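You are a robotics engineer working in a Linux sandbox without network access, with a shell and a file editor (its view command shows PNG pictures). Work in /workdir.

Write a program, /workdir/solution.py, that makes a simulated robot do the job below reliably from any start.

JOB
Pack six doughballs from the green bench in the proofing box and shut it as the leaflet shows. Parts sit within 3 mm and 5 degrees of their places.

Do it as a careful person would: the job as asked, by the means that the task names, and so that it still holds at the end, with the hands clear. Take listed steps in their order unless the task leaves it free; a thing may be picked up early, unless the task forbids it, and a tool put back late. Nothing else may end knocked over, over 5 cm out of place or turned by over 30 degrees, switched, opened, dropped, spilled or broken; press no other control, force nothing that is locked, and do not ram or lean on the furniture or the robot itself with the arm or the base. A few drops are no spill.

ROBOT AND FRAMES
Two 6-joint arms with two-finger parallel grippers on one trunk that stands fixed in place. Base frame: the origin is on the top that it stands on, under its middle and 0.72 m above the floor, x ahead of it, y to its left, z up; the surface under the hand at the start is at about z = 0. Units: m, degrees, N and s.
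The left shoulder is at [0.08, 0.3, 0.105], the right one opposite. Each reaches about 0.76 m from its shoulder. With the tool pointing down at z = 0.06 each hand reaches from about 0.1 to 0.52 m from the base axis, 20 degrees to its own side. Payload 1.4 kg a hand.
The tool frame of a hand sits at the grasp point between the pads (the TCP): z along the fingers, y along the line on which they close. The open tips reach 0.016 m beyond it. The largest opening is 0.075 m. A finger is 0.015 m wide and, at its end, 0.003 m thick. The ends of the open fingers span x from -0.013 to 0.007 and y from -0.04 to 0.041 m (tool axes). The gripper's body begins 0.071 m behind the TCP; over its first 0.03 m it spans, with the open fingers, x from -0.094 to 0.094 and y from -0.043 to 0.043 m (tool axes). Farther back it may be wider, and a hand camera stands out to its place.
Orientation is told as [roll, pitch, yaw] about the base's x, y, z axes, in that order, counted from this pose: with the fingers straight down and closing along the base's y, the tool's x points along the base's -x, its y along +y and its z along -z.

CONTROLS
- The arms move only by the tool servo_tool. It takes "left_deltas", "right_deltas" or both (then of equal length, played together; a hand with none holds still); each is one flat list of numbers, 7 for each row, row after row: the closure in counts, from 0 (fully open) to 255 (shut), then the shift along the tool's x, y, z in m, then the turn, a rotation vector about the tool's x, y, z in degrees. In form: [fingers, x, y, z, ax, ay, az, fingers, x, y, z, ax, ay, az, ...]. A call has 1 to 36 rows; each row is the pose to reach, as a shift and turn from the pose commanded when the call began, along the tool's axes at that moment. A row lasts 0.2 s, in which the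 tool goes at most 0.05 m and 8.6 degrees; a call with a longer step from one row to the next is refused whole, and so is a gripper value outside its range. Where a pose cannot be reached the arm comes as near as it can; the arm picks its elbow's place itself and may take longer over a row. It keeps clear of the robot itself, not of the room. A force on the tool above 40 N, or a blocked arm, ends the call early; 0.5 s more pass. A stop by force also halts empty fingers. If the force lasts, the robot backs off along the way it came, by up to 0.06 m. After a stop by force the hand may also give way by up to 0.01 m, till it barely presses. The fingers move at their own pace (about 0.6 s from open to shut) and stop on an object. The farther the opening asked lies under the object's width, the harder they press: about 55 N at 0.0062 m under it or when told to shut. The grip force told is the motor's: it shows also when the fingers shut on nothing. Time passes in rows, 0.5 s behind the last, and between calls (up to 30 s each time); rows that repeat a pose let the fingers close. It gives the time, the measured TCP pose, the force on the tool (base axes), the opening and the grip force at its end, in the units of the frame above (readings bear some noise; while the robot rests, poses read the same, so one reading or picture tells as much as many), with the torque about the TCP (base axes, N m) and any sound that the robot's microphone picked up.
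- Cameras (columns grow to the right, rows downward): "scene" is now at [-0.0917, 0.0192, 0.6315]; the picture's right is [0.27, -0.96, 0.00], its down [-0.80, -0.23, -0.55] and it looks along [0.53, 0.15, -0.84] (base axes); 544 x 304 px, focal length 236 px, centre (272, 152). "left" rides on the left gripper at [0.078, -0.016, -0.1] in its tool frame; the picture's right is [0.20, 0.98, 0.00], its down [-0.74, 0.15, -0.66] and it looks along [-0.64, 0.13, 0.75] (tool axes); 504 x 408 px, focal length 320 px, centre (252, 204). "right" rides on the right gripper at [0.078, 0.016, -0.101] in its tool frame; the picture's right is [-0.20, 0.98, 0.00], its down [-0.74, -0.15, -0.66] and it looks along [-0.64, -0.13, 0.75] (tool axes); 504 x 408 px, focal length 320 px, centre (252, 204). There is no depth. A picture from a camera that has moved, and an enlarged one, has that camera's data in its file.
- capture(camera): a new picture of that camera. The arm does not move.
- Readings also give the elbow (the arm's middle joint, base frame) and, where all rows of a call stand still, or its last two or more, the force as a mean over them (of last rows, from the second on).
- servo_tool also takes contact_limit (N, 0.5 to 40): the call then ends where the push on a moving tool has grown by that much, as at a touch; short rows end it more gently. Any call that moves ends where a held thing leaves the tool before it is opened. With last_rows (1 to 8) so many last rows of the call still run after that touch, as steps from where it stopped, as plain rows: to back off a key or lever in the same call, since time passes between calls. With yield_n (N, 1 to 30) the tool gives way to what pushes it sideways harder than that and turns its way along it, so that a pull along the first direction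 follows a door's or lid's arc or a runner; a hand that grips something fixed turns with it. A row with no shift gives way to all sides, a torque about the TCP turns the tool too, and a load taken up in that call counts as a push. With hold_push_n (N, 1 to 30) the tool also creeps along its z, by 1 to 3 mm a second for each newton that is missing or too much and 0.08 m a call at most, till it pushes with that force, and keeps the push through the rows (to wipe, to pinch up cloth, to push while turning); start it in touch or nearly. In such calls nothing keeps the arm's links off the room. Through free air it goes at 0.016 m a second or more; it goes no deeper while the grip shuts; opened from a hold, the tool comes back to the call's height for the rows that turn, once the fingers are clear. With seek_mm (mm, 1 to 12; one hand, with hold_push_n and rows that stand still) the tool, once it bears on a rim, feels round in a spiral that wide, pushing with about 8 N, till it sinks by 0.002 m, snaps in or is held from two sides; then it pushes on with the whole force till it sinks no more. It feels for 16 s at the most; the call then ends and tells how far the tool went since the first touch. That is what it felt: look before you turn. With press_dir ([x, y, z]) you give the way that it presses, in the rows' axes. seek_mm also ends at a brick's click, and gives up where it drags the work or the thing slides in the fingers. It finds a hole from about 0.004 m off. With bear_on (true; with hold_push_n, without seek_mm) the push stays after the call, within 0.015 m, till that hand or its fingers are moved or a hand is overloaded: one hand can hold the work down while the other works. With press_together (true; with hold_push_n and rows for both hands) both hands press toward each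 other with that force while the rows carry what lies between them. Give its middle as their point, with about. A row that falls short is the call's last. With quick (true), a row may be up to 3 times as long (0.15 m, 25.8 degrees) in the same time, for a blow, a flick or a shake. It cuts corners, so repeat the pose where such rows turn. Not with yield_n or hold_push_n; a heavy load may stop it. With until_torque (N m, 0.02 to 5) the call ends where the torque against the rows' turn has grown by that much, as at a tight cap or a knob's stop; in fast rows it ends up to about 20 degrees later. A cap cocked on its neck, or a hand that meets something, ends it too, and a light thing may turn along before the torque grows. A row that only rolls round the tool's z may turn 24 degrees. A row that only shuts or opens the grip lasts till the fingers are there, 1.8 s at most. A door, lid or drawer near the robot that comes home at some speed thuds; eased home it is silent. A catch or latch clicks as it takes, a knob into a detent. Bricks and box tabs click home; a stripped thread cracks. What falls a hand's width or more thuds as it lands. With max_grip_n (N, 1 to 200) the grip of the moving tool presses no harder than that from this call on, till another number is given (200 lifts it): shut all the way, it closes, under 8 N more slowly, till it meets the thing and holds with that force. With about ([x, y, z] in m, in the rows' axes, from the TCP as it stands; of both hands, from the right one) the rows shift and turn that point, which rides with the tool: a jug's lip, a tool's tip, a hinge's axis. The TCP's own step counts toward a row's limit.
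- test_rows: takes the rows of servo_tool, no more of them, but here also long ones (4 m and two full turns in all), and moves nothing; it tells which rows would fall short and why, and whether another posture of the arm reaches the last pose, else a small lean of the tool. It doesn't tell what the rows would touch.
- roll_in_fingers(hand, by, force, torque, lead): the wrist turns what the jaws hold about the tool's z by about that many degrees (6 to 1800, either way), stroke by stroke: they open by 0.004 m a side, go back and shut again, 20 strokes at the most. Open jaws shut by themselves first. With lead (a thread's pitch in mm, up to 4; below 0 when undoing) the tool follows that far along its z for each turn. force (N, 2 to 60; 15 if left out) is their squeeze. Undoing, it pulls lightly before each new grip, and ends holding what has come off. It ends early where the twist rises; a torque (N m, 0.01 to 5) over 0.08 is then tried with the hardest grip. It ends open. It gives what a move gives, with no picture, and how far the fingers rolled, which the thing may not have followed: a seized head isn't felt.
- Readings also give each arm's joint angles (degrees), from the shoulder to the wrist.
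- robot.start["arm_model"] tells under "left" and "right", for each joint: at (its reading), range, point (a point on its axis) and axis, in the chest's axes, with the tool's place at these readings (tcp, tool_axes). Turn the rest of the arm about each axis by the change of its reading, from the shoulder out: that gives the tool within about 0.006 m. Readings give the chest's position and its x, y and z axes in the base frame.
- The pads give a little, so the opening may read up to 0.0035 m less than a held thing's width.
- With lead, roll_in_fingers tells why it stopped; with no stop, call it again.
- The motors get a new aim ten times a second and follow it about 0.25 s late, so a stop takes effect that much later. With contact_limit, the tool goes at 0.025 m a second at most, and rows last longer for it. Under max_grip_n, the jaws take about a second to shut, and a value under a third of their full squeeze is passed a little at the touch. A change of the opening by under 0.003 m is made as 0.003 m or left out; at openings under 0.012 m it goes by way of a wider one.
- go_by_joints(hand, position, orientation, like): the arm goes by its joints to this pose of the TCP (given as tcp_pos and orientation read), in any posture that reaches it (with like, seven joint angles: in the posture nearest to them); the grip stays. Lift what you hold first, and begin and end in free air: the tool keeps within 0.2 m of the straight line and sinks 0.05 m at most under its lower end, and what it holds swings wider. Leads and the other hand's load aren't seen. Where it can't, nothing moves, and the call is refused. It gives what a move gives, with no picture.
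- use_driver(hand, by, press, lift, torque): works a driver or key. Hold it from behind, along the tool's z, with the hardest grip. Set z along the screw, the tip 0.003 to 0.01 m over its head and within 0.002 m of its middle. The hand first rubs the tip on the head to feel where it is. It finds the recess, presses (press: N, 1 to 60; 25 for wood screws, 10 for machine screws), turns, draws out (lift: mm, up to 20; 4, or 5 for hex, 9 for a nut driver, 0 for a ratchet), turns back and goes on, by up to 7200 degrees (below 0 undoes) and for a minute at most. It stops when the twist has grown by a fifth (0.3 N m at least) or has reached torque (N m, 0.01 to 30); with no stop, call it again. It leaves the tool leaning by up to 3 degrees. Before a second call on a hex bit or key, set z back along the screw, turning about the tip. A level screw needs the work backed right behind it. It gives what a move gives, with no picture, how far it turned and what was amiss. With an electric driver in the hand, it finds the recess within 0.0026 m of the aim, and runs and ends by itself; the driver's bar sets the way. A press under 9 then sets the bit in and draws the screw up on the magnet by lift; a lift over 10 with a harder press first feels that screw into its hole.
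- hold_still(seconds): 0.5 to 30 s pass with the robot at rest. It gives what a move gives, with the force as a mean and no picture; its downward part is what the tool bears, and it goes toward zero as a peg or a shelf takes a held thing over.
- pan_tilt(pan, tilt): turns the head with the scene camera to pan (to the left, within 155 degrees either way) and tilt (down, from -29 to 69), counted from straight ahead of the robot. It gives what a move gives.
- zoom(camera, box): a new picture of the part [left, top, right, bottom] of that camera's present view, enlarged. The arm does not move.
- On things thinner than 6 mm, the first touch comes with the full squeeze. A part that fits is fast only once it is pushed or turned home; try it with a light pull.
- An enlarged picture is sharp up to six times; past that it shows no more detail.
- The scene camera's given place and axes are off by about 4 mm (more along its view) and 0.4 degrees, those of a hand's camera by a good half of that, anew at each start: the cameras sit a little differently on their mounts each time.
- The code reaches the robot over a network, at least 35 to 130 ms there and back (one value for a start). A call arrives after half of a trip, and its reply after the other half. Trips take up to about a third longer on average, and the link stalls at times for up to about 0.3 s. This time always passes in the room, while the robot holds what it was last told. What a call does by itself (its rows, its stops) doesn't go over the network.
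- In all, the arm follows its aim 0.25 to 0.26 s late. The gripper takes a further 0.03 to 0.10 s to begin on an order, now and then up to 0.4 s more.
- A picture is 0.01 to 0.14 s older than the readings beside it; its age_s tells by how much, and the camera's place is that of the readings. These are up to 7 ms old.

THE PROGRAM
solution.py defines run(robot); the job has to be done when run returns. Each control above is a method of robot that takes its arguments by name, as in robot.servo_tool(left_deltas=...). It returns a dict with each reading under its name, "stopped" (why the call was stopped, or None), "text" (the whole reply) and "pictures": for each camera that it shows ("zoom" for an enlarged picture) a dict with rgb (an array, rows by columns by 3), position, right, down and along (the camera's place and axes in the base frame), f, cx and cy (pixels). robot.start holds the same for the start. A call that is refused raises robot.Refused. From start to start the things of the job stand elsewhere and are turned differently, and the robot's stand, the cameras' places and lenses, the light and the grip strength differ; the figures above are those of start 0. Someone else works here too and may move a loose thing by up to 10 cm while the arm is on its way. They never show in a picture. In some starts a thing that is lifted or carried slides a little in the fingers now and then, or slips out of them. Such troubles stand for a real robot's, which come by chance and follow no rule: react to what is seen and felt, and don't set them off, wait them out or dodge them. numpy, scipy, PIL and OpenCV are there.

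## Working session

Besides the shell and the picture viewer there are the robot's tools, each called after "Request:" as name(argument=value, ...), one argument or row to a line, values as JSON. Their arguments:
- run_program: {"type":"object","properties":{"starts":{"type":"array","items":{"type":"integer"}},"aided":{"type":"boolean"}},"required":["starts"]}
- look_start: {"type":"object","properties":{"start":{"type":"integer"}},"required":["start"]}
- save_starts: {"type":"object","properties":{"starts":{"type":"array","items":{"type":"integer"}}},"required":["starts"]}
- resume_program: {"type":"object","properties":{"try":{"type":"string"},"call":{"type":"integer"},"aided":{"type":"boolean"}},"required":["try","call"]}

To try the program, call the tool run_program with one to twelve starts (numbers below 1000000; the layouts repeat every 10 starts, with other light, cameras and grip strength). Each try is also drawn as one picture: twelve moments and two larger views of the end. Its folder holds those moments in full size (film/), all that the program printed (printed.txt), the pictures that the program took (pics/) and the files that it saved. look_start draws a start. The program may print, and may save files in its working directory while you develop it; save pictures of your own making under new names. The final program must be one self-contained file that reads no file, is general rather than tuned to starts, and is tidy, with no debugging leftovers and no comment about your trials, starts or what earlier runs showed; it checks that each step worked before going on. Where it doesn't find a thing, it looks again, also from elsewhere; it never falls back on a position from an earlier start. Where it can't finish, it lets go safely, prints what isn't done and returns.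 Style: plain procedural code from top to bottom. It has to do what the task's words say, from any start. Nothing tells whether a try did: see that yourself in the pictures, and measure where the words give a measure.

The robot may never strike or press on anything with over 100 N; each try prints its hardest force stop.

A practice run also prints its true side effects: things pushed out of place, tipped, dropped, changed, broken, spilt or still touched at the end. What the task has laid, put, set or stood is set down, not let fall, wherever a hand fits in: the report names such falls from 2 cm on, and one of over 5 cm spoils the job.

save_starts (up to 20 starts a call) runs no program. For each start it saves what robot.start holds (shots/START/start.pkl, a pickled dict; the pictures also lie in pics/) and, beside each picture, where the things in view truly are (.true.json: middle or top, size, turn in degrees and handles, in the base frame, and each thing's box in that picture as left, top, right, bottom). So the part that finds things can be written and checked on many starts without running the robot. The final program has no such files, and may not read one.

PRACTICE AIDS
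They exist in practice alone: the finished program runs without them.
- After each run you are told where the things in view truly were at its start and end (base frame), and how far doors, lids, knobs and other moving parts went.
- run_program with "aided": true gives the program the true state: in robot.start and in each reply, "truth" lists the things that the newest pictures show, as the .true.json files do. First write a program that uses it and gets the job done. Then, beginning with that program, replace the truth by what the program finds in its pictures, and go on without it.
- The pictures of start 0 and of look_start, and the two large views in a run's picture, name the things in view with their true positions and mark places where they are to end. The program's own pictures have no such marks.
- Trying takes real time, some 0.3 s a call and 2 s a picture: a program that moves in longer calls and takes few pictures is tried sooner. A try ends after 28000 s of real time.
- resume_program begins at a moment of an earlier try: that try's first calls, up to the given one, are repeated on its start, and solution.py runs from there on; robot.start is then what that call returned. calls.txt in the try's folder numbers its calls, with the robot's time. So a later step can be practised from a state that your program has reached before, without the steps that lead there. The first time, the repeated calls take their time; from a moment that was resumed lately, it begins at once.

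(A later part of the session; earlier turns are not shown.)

```bash
cd /workdir; ls runs/003_start0 runs/003_start0/pics runs/003_start0/film; head -30 runs/003_start0/printed.txt; cat runs/003_start0/calls.txt | cut -c1-200
```

```text
runs/003_start0:
calls.txt
film
film.png
pics
printed.txt
solution.py

runs/003_start0/film:
00_0s.png
01_0s.png
02_0s.png
03_6s.png
04_6s.png
05_6s.png
06_6s.png
07_6s.png
08_6s.png
09_9s.png
10_9s.png
11_9s.png

runs/003_start0/pics:
000_left.json
000_left.png
000_right.json
000_right.png
000_scene.json
000_scene.png
003_left.json
003_left.png
004_zoom.json
004_zoom.png
006_left.json
006_left.png
011_zoom.json
011_zoom.png
MOVE left [0.36 0.3  0.25] -> [0.3894, 0.2971, 0.1559] [-0.3, 0.2, 0.2] [-1.5, -0.3, -2.5] [0.3, 23.9, 0.0, 68.5, 87.8, 89.7, 0.5] None 0.8 []
clock: 0.8
left_tcp_pos: [0.3894, 0.2971, 0.1559]
left_orientation: [-0.3, 0.2, 0.2]
left_contact_force: [-1.5, -0.3, -2.5]
left_moment: [0.0, -0.02, 0.02]
left_grip_width: 0.075
left_gripper_force: 0.2
left_joint angles: [0.3, 23.9, 0.0, 68.5, 87.8, 89.7, 0.5]
left_elbow: [0.187, 0.2989, 0.3461]
left hand out of reach, approached as far as the arm can: row 1 (row 1: joint 4 at its end (1 is at the shoulder); short by 0.005 m and 0.0 degrees)
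right_tcp_pos: [0.3985, -0.2975, 0.1311]
right_orientation: [0.3, -0.1, -0.2]
right_contact_force: [0.8, 0.7, 0.5]
right_moment: [0.04, 0.04, 0.03]
right_grip_width: 0.075
right_gripper_force: 0.1
right_joint angles: [0.2, 24.9, 0.0, 72.8, 82.2, 89.7, 0.4]
right_elbow: [0.1908, -0.299, 0.3452]
left joints allow a turn about the tool's z of: [120.0, -120.0]
chest position: [0.0001, 0.0, 0.1052]
chest axes: [[1.0, 0.0, 0.0], [0.0, 1.0, 0.0], [0.0, 0.0, 1.0]]
head pan, tilt: [15.7, 56.7]
['stopped', 'text', 'clock', 'left_tcp_pos', 'left_orientation', 'left_contact_force', 'left_moment', 'left_grip_width', 'left_gripper_force', 'left_joint angles', 'left_elbow', 'left hand out of reach, approached as far as the arm can', 'right_tcp_pos', 'right_orientation', 'right_contact_force', 'right_moment', 'right_grip_width', 'right_gripper_force', 'right_joint angles', 'right_elbow', "left joints allow a turn about the tool's z of", 'chest position', 'chest axes', 'head pan, tilt', 'truth', 'pictures']
MOVE left [0.3  0.52 0.25] -> [0.3281, 0.5169, 0.1557] [-0.1, -29.8, 0.5] [1.5, 3.1, 1.4] [-44.1, 2.6, 0.0, 96.3, 58.7, 69.8, -39.6] None 2.8 []
taken
MOVE left [0.3  0.52 0.2 ] -> [0.3279, 0.5166, 0.1077] [-0.2, -10.4, -0.3] [-2.6, -1.7, -1.3] [-37.7, 16.0, 0.0, 89.2, 66.7, 83.4, -37.5] None 4.2 []
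MOVE left [0.25 0.3  0.25] -> [0.2786, 0.2962, 0.1568] [-0.7, -0.1, 0.1] [-0.1, 0.2, -1.8] [0.4, -1.9, 0.0, 99.2, 82.5, 89.3, 0.5] None 6.1 []
MOVE left [0.3 0.1 0.2] -> [0.3282, 0.0979, 0.1083] [-0.2, -0.4, -39.7] [-1.9, 2.5, -1.6] [37.2, 23.7, 0.0, 79.6, 76.4, 89.8, -2.5] None 7.9 []
clock: 9.2
1 0.8 s servo_tool
2 2.8 s servo_tool
3 2.9 s capture
4 3.0 s zoom
5 4.2 s servo_tool
6 4.3 s capture
7 6.1 s servo_tool
8 7.9 s servo_tool
9 9.2 s pan_tilt
10 9.3 s zoom
```

View /workdir/runs/003_start0/film.png

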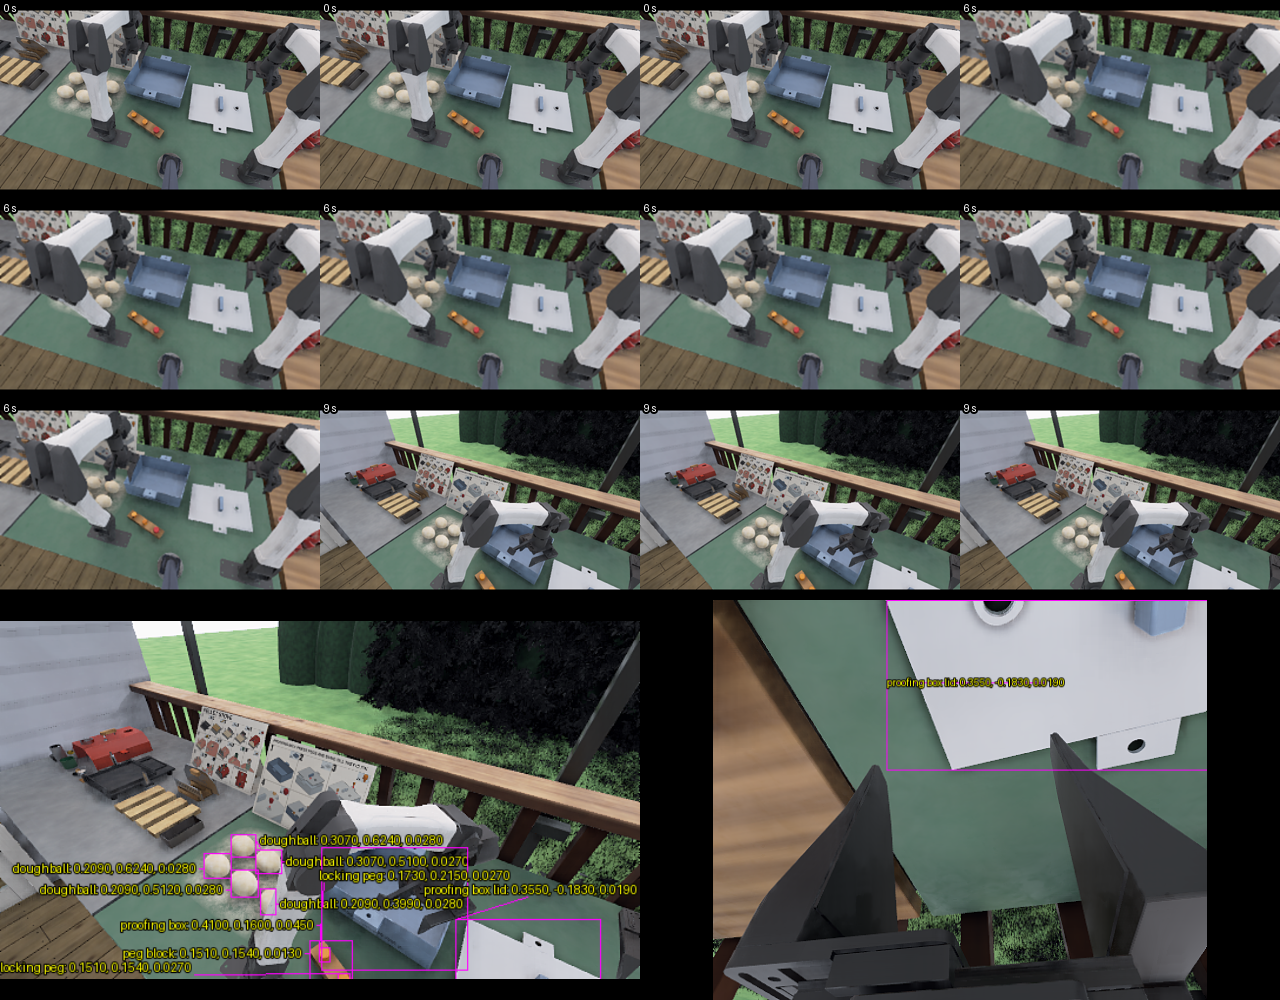

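```bash
cd /workdir; python3 -c "
from PIL import Image
a=Image.open('runs/003_start0/pics/003_left.png').rotate(180).resize((1008,816),Image.LANCZOS)
b=Image.open('runs/003_start0/pics/011_zoom.png').resize((1088,608),Image.LANCZOS)
W=Image.new('RGB',(1088,816+608));W.paste(a,(0,0));W.paste(b,(0,816));W.save('pics/a.png')"
```

```text
(no output)
```

View /workdir/pics/a.png

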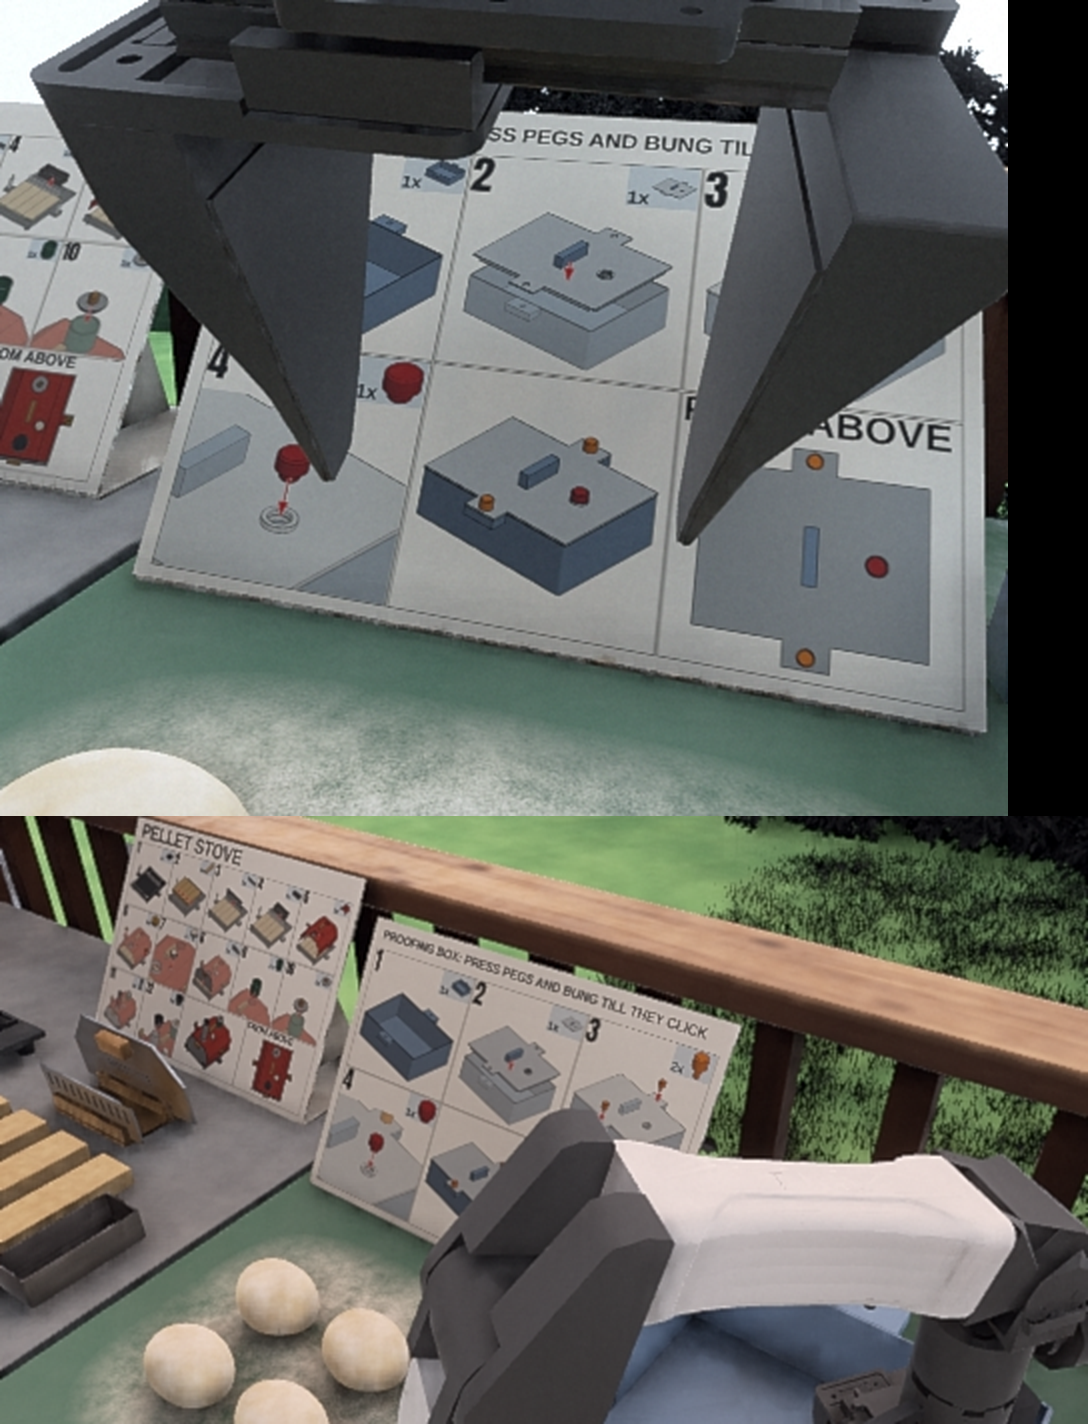

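```bash
cd /workdir; cat > dev/kin.py <<'EOF'
import numpy as np, pickle
from scipy.spatial.transform import Rotation as Rot
R0 = np.diag([-1.0, 1.0, -1.0])
def rpy(r, p, y):
    return Rot.from_euler('xyz', [r, p, y], degrees=True).as_matrix() @ R0
def rod(a, t):
    K = np.array([[0, -a[2], a[1]], [a[2], 0, -a[0]], [-a[1], a[0], 0]])
    return np.eye(3) + np.sin(t) * K + (1 - np.cos(t)) * K @ K
J = [0, 1, 3, 4, 5, 6]
class Arm:
    def __init__(s, st, hand):
        m = st['arm_model'][hand]
        c = np.array(st['chest position'])
        s.at = np.array(m['at'])[J]; s.rng = np.array(m['range'])[J]
        s.pt = np.array(m['point'])[J] + c; s.ax = np.array(m['axis'])[J]; s.ax /= np.linalg.norm(s.ax, axis=1)[:, None]
        s.tcp = np.array(m['tcp']) + c
        u, _, v = np.linalg.svd(np.array(m['tool_axes']).T); s.R = u @ v
    def fk(s, q, full=False):
        R = np.eye(3); t = np.zeros(3); P = []; A = []
        for i in range(6):
            P.append(R @ s.pt[i] + t); A.append(R @ s.ax[i])
            Ri = rod(s.ax[i], np.radians(q[i] - s.at[i]))
            t = t + R @ (s.pt[i] - Ri @ s.pt[i]); R = R @ Ri
        p = R @ s.tcp + t
        if full: return p, R @ s.R, np.array(P), np.array(A)
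        return p, R @ s.R
    def ik(s, p, R, q=None, it=60):
        q = s.at.copy() if q is None else np.array(q, float)
        for _ in range(it):
            p0, R_, P, A = s.fk(q, True)
            e = np.r_[p - p0, 0.2 * Rot.from_matrix(R @ R_.T).as_rotvec()]
            if np.linalg.norm(e) < 1e-5: break
            Jm = np.vstack([np.cross(A, p0 - P).T, 0.2 * A.T])
            dq = np.degrees(Jm.T @ np.linalg.solve(Jm @ Jm.T + 1e-4 * np.eye(6), e))
            q = np.clip(q + dq * min(1, 20 / max(1e-9, np.abs(dq).max())), s.rng[:, 0], s.rng[:, 1])
        return q, np.linalg.norm(e)
EOF
cat > dev/t1.py <<'EOF'
import sys; sys.path.insert(0,'dev')
from kin import *
np.set_printoptions(precision=1,suppress=True,linewidth=200)
st=pickle.load(open('shots/0/start.pkl','rb'))
L,Rr=Arm(st,'left'),Arm(st,'right')
p,R=L.fk(np.array([-44.1, 2.6, 96.3, 58.7, 69.8, -39.6])); print(p*1000, Rot.from_matrix(R@R0).as_euler('xyz',degrees=True))
def show(name,arm,p,R):
    q,e=arm.ik(np.array(p),R); print(name,p,q,'%.4f'%e)
for pitch in (0,-10,-20,-30,-40,-50,-60):
    print('pitch',pitch)
    show(' R box',Rr,[0.41,0.16,0.125],rpy(0,pitch,0))
    show(' R lid',Rr,[0.31,-0.168,0.025],rpy(0,pitch,0))
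    show(' L box',L,[0.41,0.16,0.125],rpy(0,pitch,0))
    show(' L lid',L,[0.355,-0.183,0.025],rpy(0,pitch,0))
    show(' L lid',L,[0.425,-0.214,0.025],rpy(0,pitch,12))
    show(' L lid up',L,[0.425,-0.214,0.06],rpy(0,pitch,12))
    show(' L far',L,[0.563,0.16,0.13],rpy(0,pitch,-15))
    show(' L peg',L,[0.132,0.184,0.04],rpy(0,pitch,-58))
    show(' L peg',L,[0.153,0.228,0.04],rpy(0,pitch,-38))
    show(' L vent',L,[0.43,0.08,0.13],rpy(0,pitch,-30))
EOF
python3 dev/t1.py
```

```text
[328.2 516.6 155.8] [ -0.2 -29.8   0.5]
pitch 0
 R box [0.41, 0.16, 0.125] [49.2 64.9 11.9 88.  89.4 51. ] 0.0889
 R lid [0.31, -0.168, 0.025] [ 24.2  15.  110.8  54.1  90.   24.2] 0.0000
 L box [0.41, 0.16, 0.125] [19.6 34.5 59.6 85.9 90.  19.6] 0.0000
 L lid [0.355, -0.183, 0.025] [54.9 79.3  2.  88.  89.9 55.6] 0.0511
 L lid [0.425, -0.214, 0.025] [50.9 69.2 25.4 77.3 89.8 64.3] 0.1049
 L lid up [0.425, -0.214, 0.06] [50.9 67.7 22.  78.3 89.7 64.3] 0.1034
 L far [0.563, 0.16, 0.13] [15.5 52.5 32.4 79.6 90.   0.5] 0.0669
 L peg [0.132, 0.184, 0.04] [ 58.2 -17.6 139.   58.6  90.    0.2] 0.0000
 L peg [0.153, 0.228, 0.04] [ 37.8 -22.5 142.1  60.4  90.   -0.2] 0.0000
 L vent [0.43, 0.08, 0.13] [30.7 61.3  9.1 88.  90.   0.7] 0.0535
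pitch -10
 R box [0.41, 0.16, 0.125] [51.5 59.4 22.  79.  97.7 51.2] 0.0691
 R lid [0.31, -0.168, 0.025] [ 26.5   6.8 119.7  44.5  94.5  26.2] 0.0000
 L box [0.41, 0.16, 0.125] [21.  23.9 74.6 72.1 93.6 20.7] 0.0000
 L lid [0.355, -0.183, 0.025] [57.3 77.7  3.8 88.  98.3 56.9] 0.0408
 L lid [0.425, -0.214, 0.025] [53.3 65.1 32.  66.  98.9 65.1] 0.0793
 L lid up [0.425, -0.214, 0.06] [53.3 64.  28.  75.  98.9 65.1] 0.0970
 L far [0.563, 0.16, 0.13] [15.5 51.5 32.4 78.4 90.1  0.5] 0.0371
 L peg [0.132, 0.184, 0.04] [ 58.2 -29.2 144.7  54.5  90.    0.2] 0.0000
 L peg [0.153, 0.228, 0.04] [ 37.8 -34.7 147.1  57.6  90.   -0.2] 0.0000
 L vent [0.43, 0.08, 0.13] [30.7 39.7 49.  81.4 90.1  0.7] 0.0000
pitch -20
 R box [0.41, 0.16, 0.125] [ 53.9  56.   28.   77.5 106.   51.4] 0.0586
 R lid [0.31, -0.168, 0.025] [ 29.4  -0.9 128.5  34.7  99.7  27.9] 0.0000
 L box [0.41, 0.16, 0.125] [22.7 14.6 87.8 59.  97.6 21.5] 0.0000
 L lid [0.355, -0.183, 0.025] [ 59.9  74.   10.5  82.5 107.2  58. ] 0.0270
 L lid [0.425, -0.214, 0.025] [ 55.9  79.9   2.   83.7 108.3  65.5] 0.0783
 L lid up [0.425, -0.214, 0.06] [ 55.8  76.6   2.   86.3 108.3  65.4] 0.0865
 L far [0.563, 0.16, 0.13] [15.6 55.9 22.  80.3 90.2  0.5] 0.0159
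 L peg [0.132, 0.184, 0.04] [ 58.2 -41.7 150.4  51.4  90.1   0.2] 0.0000
 L peg [0.153, 0.228, 0.04] [ 37.8 -47.8 152.   55.8  89.9  -0.2] 0.0000
 L vent [0.43, 0.08, 0.13] [30.8 26.8 70.1 63.1 90.3  0.7] 0.0000
pitch -30
 R box [0.41, 0.16, 0.125] [ 56.4  68.7   2.   87.8 114.6  51.5] 0.0428
 R lid [0.31, -0.168, 0.025] [ 32.8  -7.9 137.2  24.7 105.7  29.2] 0.0000
 L box [0.41, 0.16, 0.125] [ 24.7   6.3 100.   46.  102.   21.7] 0.0000
 L lid [0.355, -0.183, 0.025] [ 62.6  68.1  23.   73.1 116.3  58.9] 0.0111
 L lid [0.425, -0.214, 0.025] [ 58.4  79.2   4.1  79.9 117.9  65.7] 0.0662
 L lid up [0.425, -0.214, 0.06] [ 58.4  76.9   2.   83.3 117.9  65.4] 0.0734
 L far [0.563, 0.16, 0.13] [15.6 41.3 49.5 59.2 90.3  0.5] 0.0000
 L peg [0.132, 0.184, 0.04] [ 58.3 -55.4 155.8  49.6  90.2   0.3] 0.0000
 L peg [0.153, 0.228, 0.04] [ 37.6 -62.1 156.4  55.7  89.8  -0.3] 0.0000
 L vent [0.43, 0.08, 0.13] [30.8 16.8 86.5 46.7 90.4  0.7] 0.0000
pitch -40
 R box [0.41, 0.16, 0.125] [ 58.9  68.1   4.   82.3 123.3  50.9] 0.0232
 R lid [0.31, -0.168, 0.025] [ 36.8 -13.8 145.8  14.1 112.6  29.8] 0.0000
 L box [0.41, 0.16, 0.125] [ 26.8  -1.  111.5  32.8 106.9  21.2] 0.0000
 L lid [0.355, -0.183, 0.025] [ 65.3  63.5  34.1  63.2 125.7  59.1] 0.0000
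 L lid [0.425, -0.214, 0.025] [ 60.9  80.1   4.1  76.4 127.6  65.4] 0.0538
 L lid up [0.425, -0.214, 0.06] [ 60.9  74.9   7.7  76.8 127.7  64.8] 0.0605
 L far [0.563, 0.16, 0.13] [15.6 29.3 72.9 37.8 90.4  0.5] 0.0000
 L peg [0.132, 0.184, 0.04] [ 58.5 -70.7 160.7  50.   90.3   0.4] 0.0000
 L peg [0.153, 0.228, 0.04] [ 37.4 -77.9 160.3  57.6  89.6  -0.4] 0.0000
 L vent [0.43, 0.08, 0.13] [ 30.9   8.4 100.8  30.8  90.6   0.7] 0.0000
pitch -50
 R box [0.41, 0.16, 0.125] [ 61.4  64.3  13.8  71.8 132.2  49.5] 0.0013
 R lid [0.31, -0.168, 0.025] [ 41.2 -18.1 154.3   1.9 120.3  29.4] 0.0000
 L box [0.41, 0.16, 0.125] [ 29.2  -7.3 122.5  18.6 111.9  19.7] 0.0000
 L lid [0.355, -0.183, 0.025] [ 67.9  56.2  51.9  47.8 135.2  57.8] 0.0000
 L lid [0.425, -0.214, 0.025] [ 63.3  72.4  22.8  62.7 137.5  64.4] 0.0419
 L lid up [0.425, -0.214, 0.06] [ 63.3  69.3  22.   65.7 137.5  63.9] 0.0484
 L far [0.563, 0.16, 0.13] [15.7 21.3 89.9 18.7 90.5  0.4] 0.0000
 L peg [0.132, 0.184, 0.04] [ 58.8 -88.  164.9  53.3  90.6   0.5] 0.0009
 L peg [0.153, 0.228, 0.04] [ 36.6 -88.  163.1  62.3  88.9  -0.9] 0.0296
 L vent [0.43, 0.08, 0.13] [ 31.    1.6 113.8  14.6  90.7   0.6] 0.0000
pitch -60
 R box [0.41, 0.16, 0.125] [ 63.6  48.3  50.   44.2 140.9  45.3] 0.0000
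 R lid [0.31, -0.168, 0.025] [ 45.9 -19.4 162.7 -13.6 128.5  27.3] 0.0000
 L box [0.41, 0.16, 0.125] [ 31.6 -11.9 133.2   2.9 117.   17.1] 0.0000
 L lid [0.355, -0.183, 0.025] [ 70.3  52.5  64.   33.2 144.6  54.4] 0.0000
 L lid [0.425, -0.214, 0.025] [ 65.4  74.7  22.   57.6 147.3  62.1] 0.0301
 L lid up [0.425, -0.214, 0.06] [ 65.4  68.5  27.6  56.2 147.2  60.5] 0.0339
 L far [0.563, 0.16, 0.13] [ 15.7  16.2 103.8   0.   90.6   0.4] 0.0000
 L peg [0.132, 0.184, 0.04] [ 60.2 -88.  166.1  62.   91.9   1.1] 0.0829
 L peg [0.153, 0.228, 0.04] [-41.7 -88.  163.6  87.7  32.1 -70.2] 0.0039
 L vent [0.43, 0.08, 0.13] [ 31.   -3.2 125.6  -2.4  90.9   0.5] 0.0000
```

```bash
cd /workdir; cat > dev/base.py <<'EOF'
import numpy as np, cv2, pickle, time
from scipy.spatial.transform import Rotation as Rot
R0 = np.diag([-1.0, 1.0, -1.0])
def rpy(r, p, y):
    return Rot.from_euler('xyz', [r, p, y], degrees=True).as_matrix() @ R0
def pose(st, hand):
    return np.array(st[hand + '_tcp_pos'], float), rpy(*st[hand + '_orientation'])
S = {}
def note(r):
    if 'left_tcp_pos' in r: S['last'] = r
    return r
def rows_to(p0, R_0, p1, R_1, grip, step=0.04, turn=7.0):
    d = R_0.T @ (np.array(p1) - p0)
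    w = np.degrees(Rot.from_matrix(R_0.T @ R_1).as_rotvec())
    n = int(max(1, np.ceil(np.linalg.norm(d) / step), np.ceil(np.linalg.norm(w) / turn)))
    out = []
    for i in range(1, n + 1):
        out += [grip] + list(d * i / n) + list(w * i / n)
    return [float(x) for x in out]
def move(robot, hand, p1, R_1, grip=0, step=0.04, **kw):
    p0, R_0 = pose(S['last'], hand)
    rows = rows_to(p0, R_0, p1, R_1, grip, step)
    r = note(robot.servo_tool(**{hand + '_deltas': rows}, **kw))
    print('MOVE', hand, np.round(p1, 4), '->', r[hand + '_tcp_pos'], r[hand + '_orientation'], r[hand + '_contact_force'], r[hand+'_joint angles'], r[hand+'_grip_width'], r[hand+'_gripper_force'], r['stopped'], r['clock'], [(k, v) for k, v in r.items() if k not in robot.start])
    return r
def proj(c, P):
    d = np.asarray(P, float) - c['position']
    z = d @ c['along']
    return np.stack([c['cx'] + c['f'] * (d @ c['right']) / z, c['cy'] + c['f'] * (d @ c['down']) / z], -1)
def zoom_at(robot, cam, c, P, k):
    h, w = c['rgb'].shape[:2]
    u, v = proj(c, P)
    u = np.clip(u, w / k / 2, w - w / k / 2); v = np.clip(v, h / k / 2, h - h / k / 2)
    return robot.zoom(camera=cam, box=[int(u - w / k / 2), int(v - h / k / 2), int(u + w / k / 2), int(v + h / k / 2)])['pictures']['zoom']
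EOF
cat dev/base.py > solution.py; cat >> solution.py <<'EOF'
def run(robot):
    st = note(robot.start)
    c = st['pictures']['scene']
    zoom_at(robot, 'scene', c, [0.151, 0.154, 0.02], 5)
    zoom_at(robot, 'scene', c, [0.355, -0.183, 0.0], 3)
    zoom_at(robot, 'scene', c, [0.41, 0.16, 0.05], 3)
    zoom_at(robot, 'scene', c, [0.4, -0.3, 0.2], 3)
    move(robot, 'left', [0.30, 0.45, 0.17], rpy(0, -30, 0))
    c = robot.capture(camera='left')['pictures']['left']
    zoom_at(robot, 'left', c, [0.54, 0.4, 0.2], 2.5)
    move(robot, 'left', [0.30, 0.38, 0.2], rpy(0, -40, 0))
    c = robot.capture(camera='left')['pictures']['left']
    zoom_at(robot, 'left', c, [0.56, 0.4, 0.2], 2.5)
    move(robot, 'left', [0.30, 0.62, 0.2], rpy(0, -40, 0))
    c = robot.capture(camera='left')['pictures']['left']
    zoom_at(robot, 'left', c, [0.56, 0.66, 0.2], 2.5)
    move(robot, 'left', [0.28, 0.5, 0.14], rpy(0, 10, 0))
    c = robot.capture(camera='left')['pictures']['left']
    move(robot, 'left', [0.25, 0.3, 0.14], rpy(0, 0, 0))
    move(robot, 'left', [0.17, 0.17, 0.09], rpy(0, 0, -50))
    c = robot.capture(camera='left')['pictures']['left']
    zoom_at(robot, 'left', c, [0.151, 0.154, 0.03], 2)
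    move(robot, 'left', [0.25, 0.2, 0.14], rpy(0, 0, -20))
    move(robot, 'left', [0.29, 0.165, 0.14], rpy(0, 0, -20))
    c = robot.capture(camera='left')['pictures']['left']
    zoom_at(robot, 'left', c, [0.275, 0.167, 0.09], 3)
    move(robot, 'right', [0.36, -0.2, 0.12], rpy(0, 0, 0))
    c = robot.capture(camera='right')['pictures']['right']
    zoom_at(robot, 'right', c, [0.355, -0.22, 0.01], 2)
    move(robot, 'right', [0.25, -0.2, 0.07], rpy(0, -15, 10))
    c = robot.capture(camera='right')['pictures']['right']
    c = robot.capture(camera='scene')['pictures']['scene']
    zoom_at(robot, 'scene', c, [0.23, -0.2, 0.13], 3)
    zoom_at(robot, 'scene', c, [0.29, 0.165, 0.2], 3)
EOF
```

```text
(no output)
```

Request:
run_program(
  starts=[0],
  aided=true,
)

```text
start 0: the program ran to its end; ended at 18 s after 31 calls; force stops 0; side effects: none; picture: runs/004_start0/film.png
truly, at the start (base frame, m): doughball middle [0.209, 0.512, 0.028]; proofing box top [0.41, 0.16, 0.004], turned -93.0 degrees; doughball middle [0.307, 0.624, 0.028]; doughball middle [0.307, 0.398, 0.028]; doughball middle [0.209, 0.624, 0.028]; doughball middle [0.209, 0.399, 0.028]; proofing box middle [0.41, 0.16, 0.045], turned -93.0 degrees; proofing box lid middle [0.355, -0.183, 0.019], turned -87.0 degrees; vent bung middle [0.129, 0.093, 0.029], turned 161.0 degrees; locking peg middle [0.173, 0.215, 0.027], turned 161.0 degrees; locking peg middle [0.151, 0.154, 0.027], turned 161.0 degrees; red towel middle [0.299, -0.548, 0.022], its own corners [[0.256, -0.653, 0.026], [0.387, -0.613, 0.003], [0.309, -0.586, 0.06], [0.2, -0.44, 0.003]], 19% lying open; proofing leaflet middle [0.564, 0.54, 0.133], turned -90.0 degrees; peg block middle [0.151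, 0.154, 0.013], turned 161.0 degrees
truly, at the end (base frame, m): doughball middle [0.209, 0.512, 0.028]; proofing box top [0.41, 0.16, 0.004], turned -93.0 degrees; doughball middle [0.307, 0.398, 0.028]; doughball middle [0.209, 0.624, 0.028]; doughball middle [0.209, 0.399, 0.028]; proofing box middle [0.41, 0.16, 0.045], turned -93.0 degrees; proofing box lid middle [0.355, -0.183, 0.019], turned -87.0 degrees; vent bung middle [0.129, 0.093, 0.029], turned 161.0 degrees; locking peg middle [0.173, 0.215, 0.027], turned 161.0 degrees; locking peg middle [0.151, 0.154, 0.027], turned 161.0 degrees; peg block middle [0.151, 0.154, 0.013], turned 161.0 degrees; red towel middle [0.299, -0.548, 0.022], its own corners [[0.256, -0.653, 0.026], [0.387, -0.613, 0.003], [0.309, -0.586, 0.06], [0.2, -0.44, 0.003]], 19% lying open
MOVE left [0.3  0.45 0.17] -> [0.3004, 0.4503, 0.1702] [0.3, -30.0, 0.2] [-1.0, -1.1, -1.4] [-37.4, -11.9, 0.0, 106.5, 60.5, 72.7, -33.2] 0.075 0.1 None 2.0 [("left joints allow a turn about the tool's z of", [80.0, -160.0])]
MOVE left [0.3  0.38 0.2 ] -> [0.3001, 0.3796, 0.2011] [-0.6, -39.9, -0.1] [0.8, 0.8, 1.0] [-26.0, -26.8, 0.0, 113.1, 56.9, 73.1, -20.6] 0.075 0.0 None 3.2 [("left joints allow a turn about the tool's z of", [100.0, -150.0])]
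MOVE left [0.3  0.62 0.2 ] -> [0.2977, 0.62, 0.2001] [0.2, -40.0, 0.4] [-1.4, -2.5, -3.1] [-62.7, 14.9, 0.0, 74.0, 69.6, 55.4, -55.6] 0.075 0.1 None 5.4 [("left joints allow a turn about the tool's z of", [60.0, -180.0])]
MOVE left [0.28 0.5  0.14] -> [0.2793, 0.499, 0.1395] [0.0, 9.3, -0.5] [0.3, 0.5, 1.2] [-34.4, 19.7, 0.0, 80.3, 87.6, 95.3, -34.5] 0.075 0.0 None 7.8 [("left joints allow a turn about the tool's z of", [80.0, 0.0])]
MOVE left [0.25 0.3  0.14] -> [0.2518, 0.3029, 0.1404] [0.3, 0.6, -0.2] [2.3, 0.1, 0.5] [-0.5, -7.3, 0.0, 108.0, 79.9, 90.3, -0.6] 0.075 0.1 None 9.7 [("left joints allow a turn about the tool's z of", [120.0, -130.0])]
MOVE left [0.17 0.17 0.09] -> [0.1694, 0.1684, 0.0911] [-0.1, -0.3, -49.8] [-0.6, 0.9, 0.6] [50.1, -12.3, 0.0, 123.2, 68.9, 89.9, 0.3] 0.075 0.0 None 11.9 [("left joints allow a turn about the tool's z of", [130.0, -130.0])]
MOVE left [0.25 0.2  0.14] -> [0.2507, 0.2, 0.1388] [0.1, -0.2, -20.1] [-2.8, 0.0, -1.9] [26.5, -3.0, 0.0, 104.4, 78.4, 90.1, 6.4] 0.075 0.1 None 13.8 [("left joints allow a turn about the tool's z of", [130.0, -120.0])]
MOVE left [0.29  0.165 0.14 ] -> [0.2901, 0.1662, 0.1406] [-0.1, 0.1, -19.9] [-1.4, 1.9, -1.3] [28.7, 8.4, 0.0, 92.1, 79.7, 89.9, 8.8] 0.075 0.1 None 14.8 [("left joints allow a turn about the tool's z of", [130.0, -110.0])]
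MOVE right [ 0.36 -0.2   0.12] -> [0.3598, -0.1997, 0.1184] [0.2, 0.3, 0.2] [2.7, 0.5, 1.0] [16.2, 19.2, 0.0, 83.5, 77.5, 89.7, 15.9] 0.075 0.0 None 16.2 [("right joints allow a turn about the tool's z of", [100.0, -140.0])]
MOVE right [ 0.25 -0.2   0.07] -> [0.2502, -0.2, 0.0708] [0.0, -15.0, 9.9] [0.8, -0.2, 0.3] [27.7, -15.9, 0.0, 129.8, 51.8, 94.5, 17.3] 0.075 0.0 None 17.6 [("right joints allow a turn about the tool's z of", [100.0, -150.0])]
```

```bash
cd /workdir; ls runs/004_start0/pics/*.png; cat > dev/mont.py <<'EOF'
import sys
from PIL import Image, ImageDraw
# usage: mont.py out cols scale files...
out, cols, sc = sys.argv[1], int(sys.argv[2]), float(sys.argv[3])
ims=[]
for f in sys.argv[4:]:
    im=Image.open(f).convert('RGB')
    im=im.resize((int(im.width*sc),int(im.height*sc)),Image.LANCZOS)
    ImageDraw.Draw(im).text((3,3),f.split('/')[-1],fill=(255,255,0))
    ims.append(im)
w=max(i.width for i in ims);h=max(i.height for i in ims)
rows=(len(ims)+cols-1)//cols
W=Image.new('RGB',(w*cols,h*rows))
for k,i in enumerate(ims): W.paste(i,((k%cols)*w,(k//cols)*h))
W.save(out)
EOF
cd runs/004_start0/pics; python3 ../../../dev/mont.py /workdir/pics/a.png 2 1.4 $(ls *zoom.png | head -4) $(ls *zoom.png | tail -2)
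```

```text
runs/004_start0/pics/000_left.png
runs/004_start0/pics/000_right.png
runs/004_start0/pics/000_scene.png
runs/004_start0/pics/001_zoom.png
runs/004_start0/pics/002_zoom.png
runs/004_start0/pics/003_zoom.png
runs/004_start0/pics/004_zoom.png
runs/004_start0/pics/006_left.png
runs/004_start0/pics/007_zoom.png
runs/004_start0/pics/009_left.png
runs/004_start0/pics/010_zoom.png
runs/004_start0/pics/013_left.png
runs/004_start0/pics/014_zoom.png
runs/004_start0/pics/016_left.png
runs/004_start0/pics/020_left.png
runs/004_start0/pics/021_zoom.png
runs/004_start0/pics/024_left.png
runs/004_start0/pics/025_zoom.png
runs/004_start0/pics/027_right.png
runs/004_start0/pics/028_zoom.png
runs/004_start0/pics/031_right.png
runs/004_start0/pics/032_scene.png
runs/004_start0/pics/033_zoom.png
runs/004_start0/pics/034_zoom.png
```

View /workdir/pics/a.png

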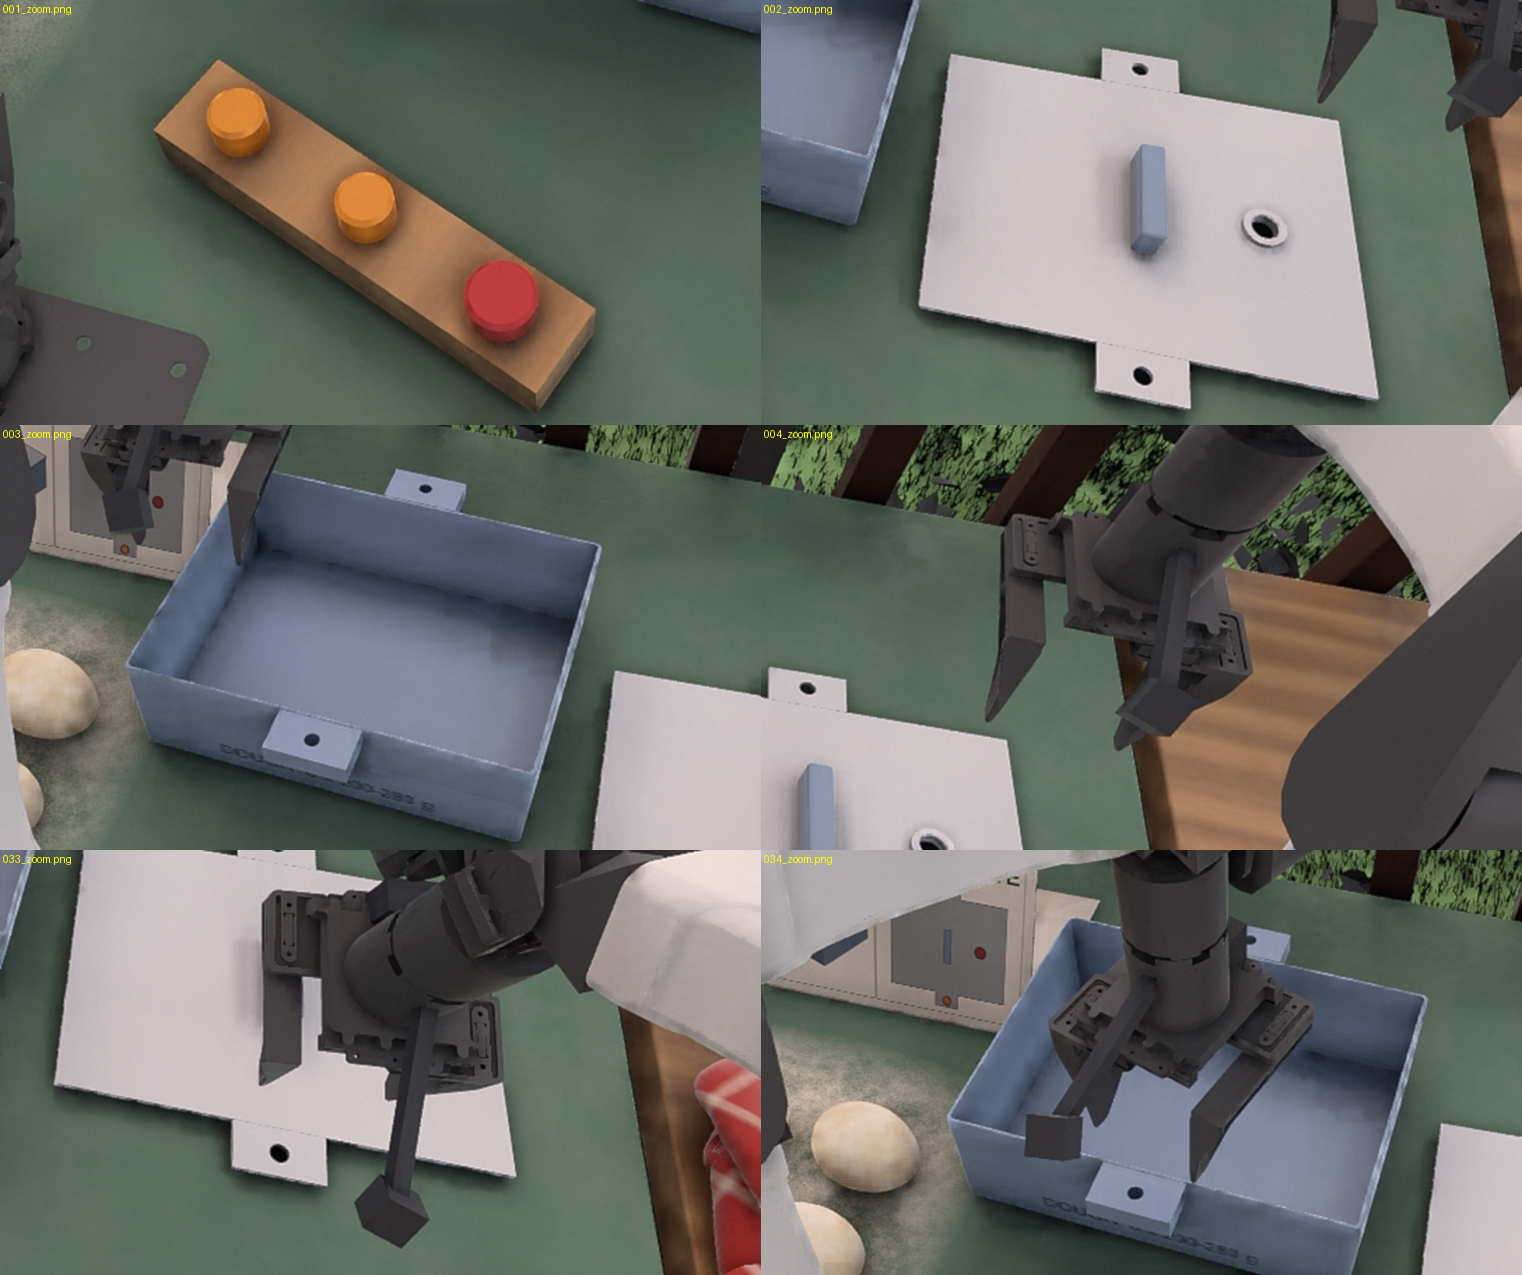

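```bash
cd /workdir/runs/004_start0/pics; python3 ../../../dev/mont.py /workdir/pics/a.png 3 1.0 007_zoom.png 010_zoom.png 014_zoom.png 016_left.png 020_left.png 021_zoom.png 024_left.png 025_zoom.png 027_right.png 028_zoom.png 031_right.png 009_left.png
```

```text
(no output)
```

View /workdir/pics/a.png

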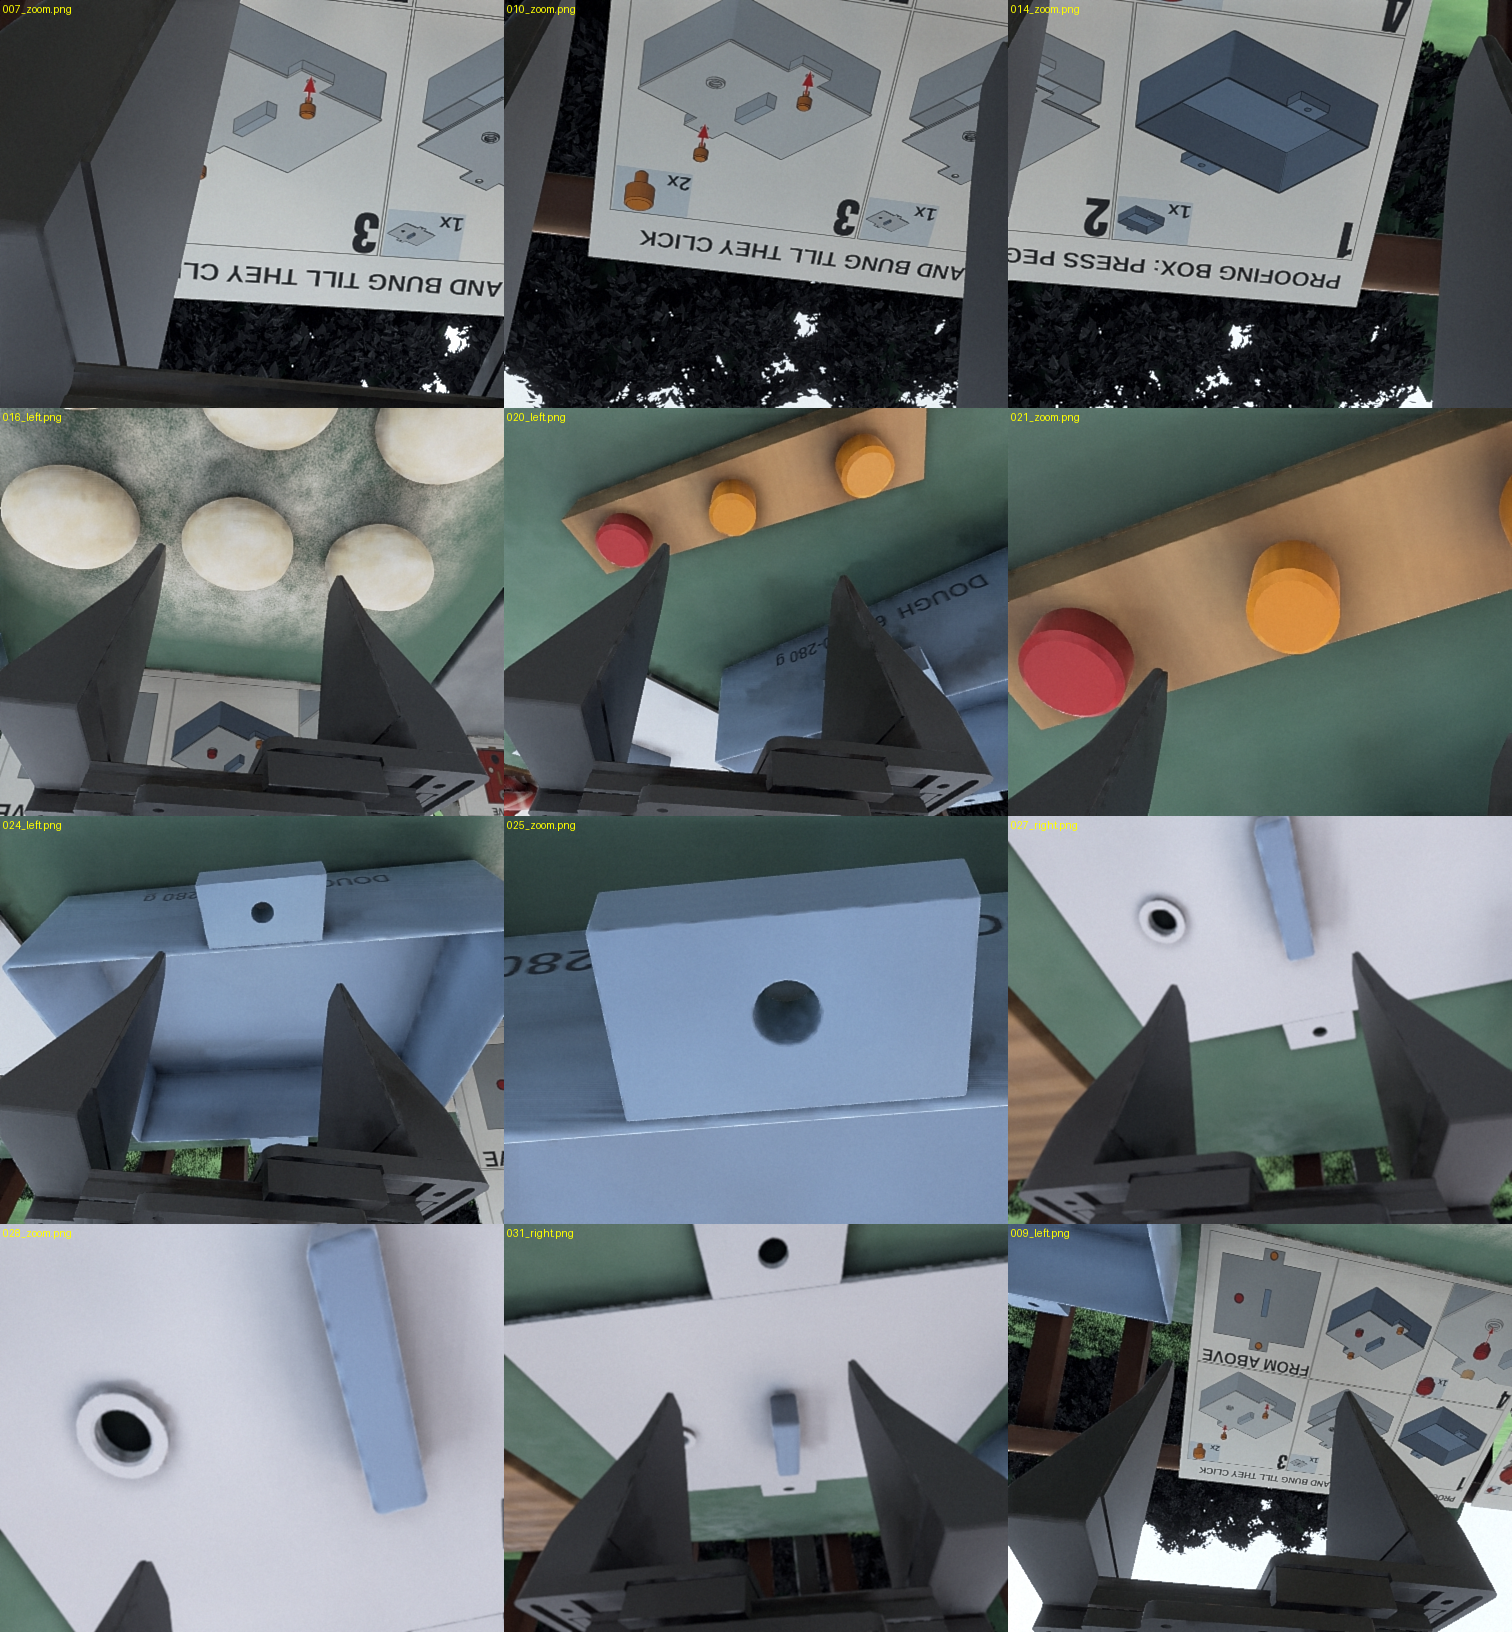

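```bash
cd /workdir; cat > dev/vis.py <<'EOF'
import numpy as np, cv2, json
from PIL import Image
np.set_printoptions(precision=4,suppress=True,linewidth=200)
def load(p):
    c=json.load(open(p+'.json'))
    for k in ('position','right','down','along'): c[k]=np.array(c[k],float)
    c['rgb']=np.array(Image.open(p+'.png').convert('RGB'))
    return c
def proj(c, P):
    d = np.asarray(P, float) - c['position']
    z = d @ c['along']
    return np.stack([c['cx'] + c['f'] * (d @ c['right']) / z, c['cy'] + c['f'] * (d @ c['down']) / z], -1)
def back(c,uv,z):
    uv=np.asarray(uv,float)
    d=c['along']+((uv[...,0:1]-c['cx'])*c['right']+(uv[...,1:2]-c['cy'])*c['down'])/c['f']
    return c['position']+d*((z-c['position'][2])/d[...,2:3])
def rect(c,ctr,yaw,z,hx,hy,res,grid=0.01):
    a=np.radians(yaw); ex=np.array([np.cos(a),np.sin(a),0]); ey=np.array([-np.sin(a),np.cos(a),0])
    xs=np.arange(hx,-hx,-res); ys=np.arange(hy,-hy,-res)
    P=np.array([ctr[0],ctr[1],z])+xs[:,None,None]*ex+ys[None,:,None]*ey
    uv=proj(c,P).astype(np.float32)-0.5
    im=cv2.remap(c['rgb'],uv[...,0],uv[...,1],cv2.INTER_CUBIC)
    if grid:
        o=im.copy()
        for g in np.arange(-int(hx/grid),int(hx/grid)+1):
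            r=int(round((hx-g*grid)/res)); cv2.line(o,(0,r),(im.shape[1],r),(255,0,0) if g%5==0 else (255,255,0),1)
        for g in np.arange(-int(hy/grid),int(hy/grid)+1):
            r=int(round((hy-g*grid)/res)); cv2.line(o,(r,0),(r,im.shape[0]),(255,0,0) if g%5==0 else (255,255,0),1)
        im=(0.75*im+0.25*o).astype(np.uint8)
    return im
EOF
cat > dev/t2.py <<'EOF'
import sys; sys.path.insert(0,'dev')
from vis import *
a=rect(load('runs/004_start0/pics/002_zoom'),[0.355,-0.183],3,0.012,0.17,0.17,0.0004)
b=rect(load('runs/004_start0/pics/003_zoom'),[0.41,0.16],-3,0.09,0.17,0.17,0.0004)
Image.fromarray(np.hstack([a,b])).save('pics/a.png')
EOF
python3 dev/t2.py; cat runs/004_start0/pics/002_zoom.json; ls runs/004_start0/pics | head -20
```

```text
{"position": [-0.0917, 0.0192, 0.6315], "right": [0.271, -0.9626, 0.0], "down": [-0.8046, -0.2265, -0.5489], "along": [0.5284, 0.1488, -0.8359], "f": 704.7, "cx": -30.5, "cy": 122.2, "age_s": 0.045}000_left.json
000_left.png
000_right.json
000_right.png
000_scene.json
000_scene.png
001_zoom.json
001_zoom.png
002_zoom.json
002_zoom.png
003_zoom.json
003_zoom.png
004_zoom.json
004_zoom.png
006_left.json
006_left.png
007_zoom.json
007_zoom.png
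009_left.json
009_left.png
```

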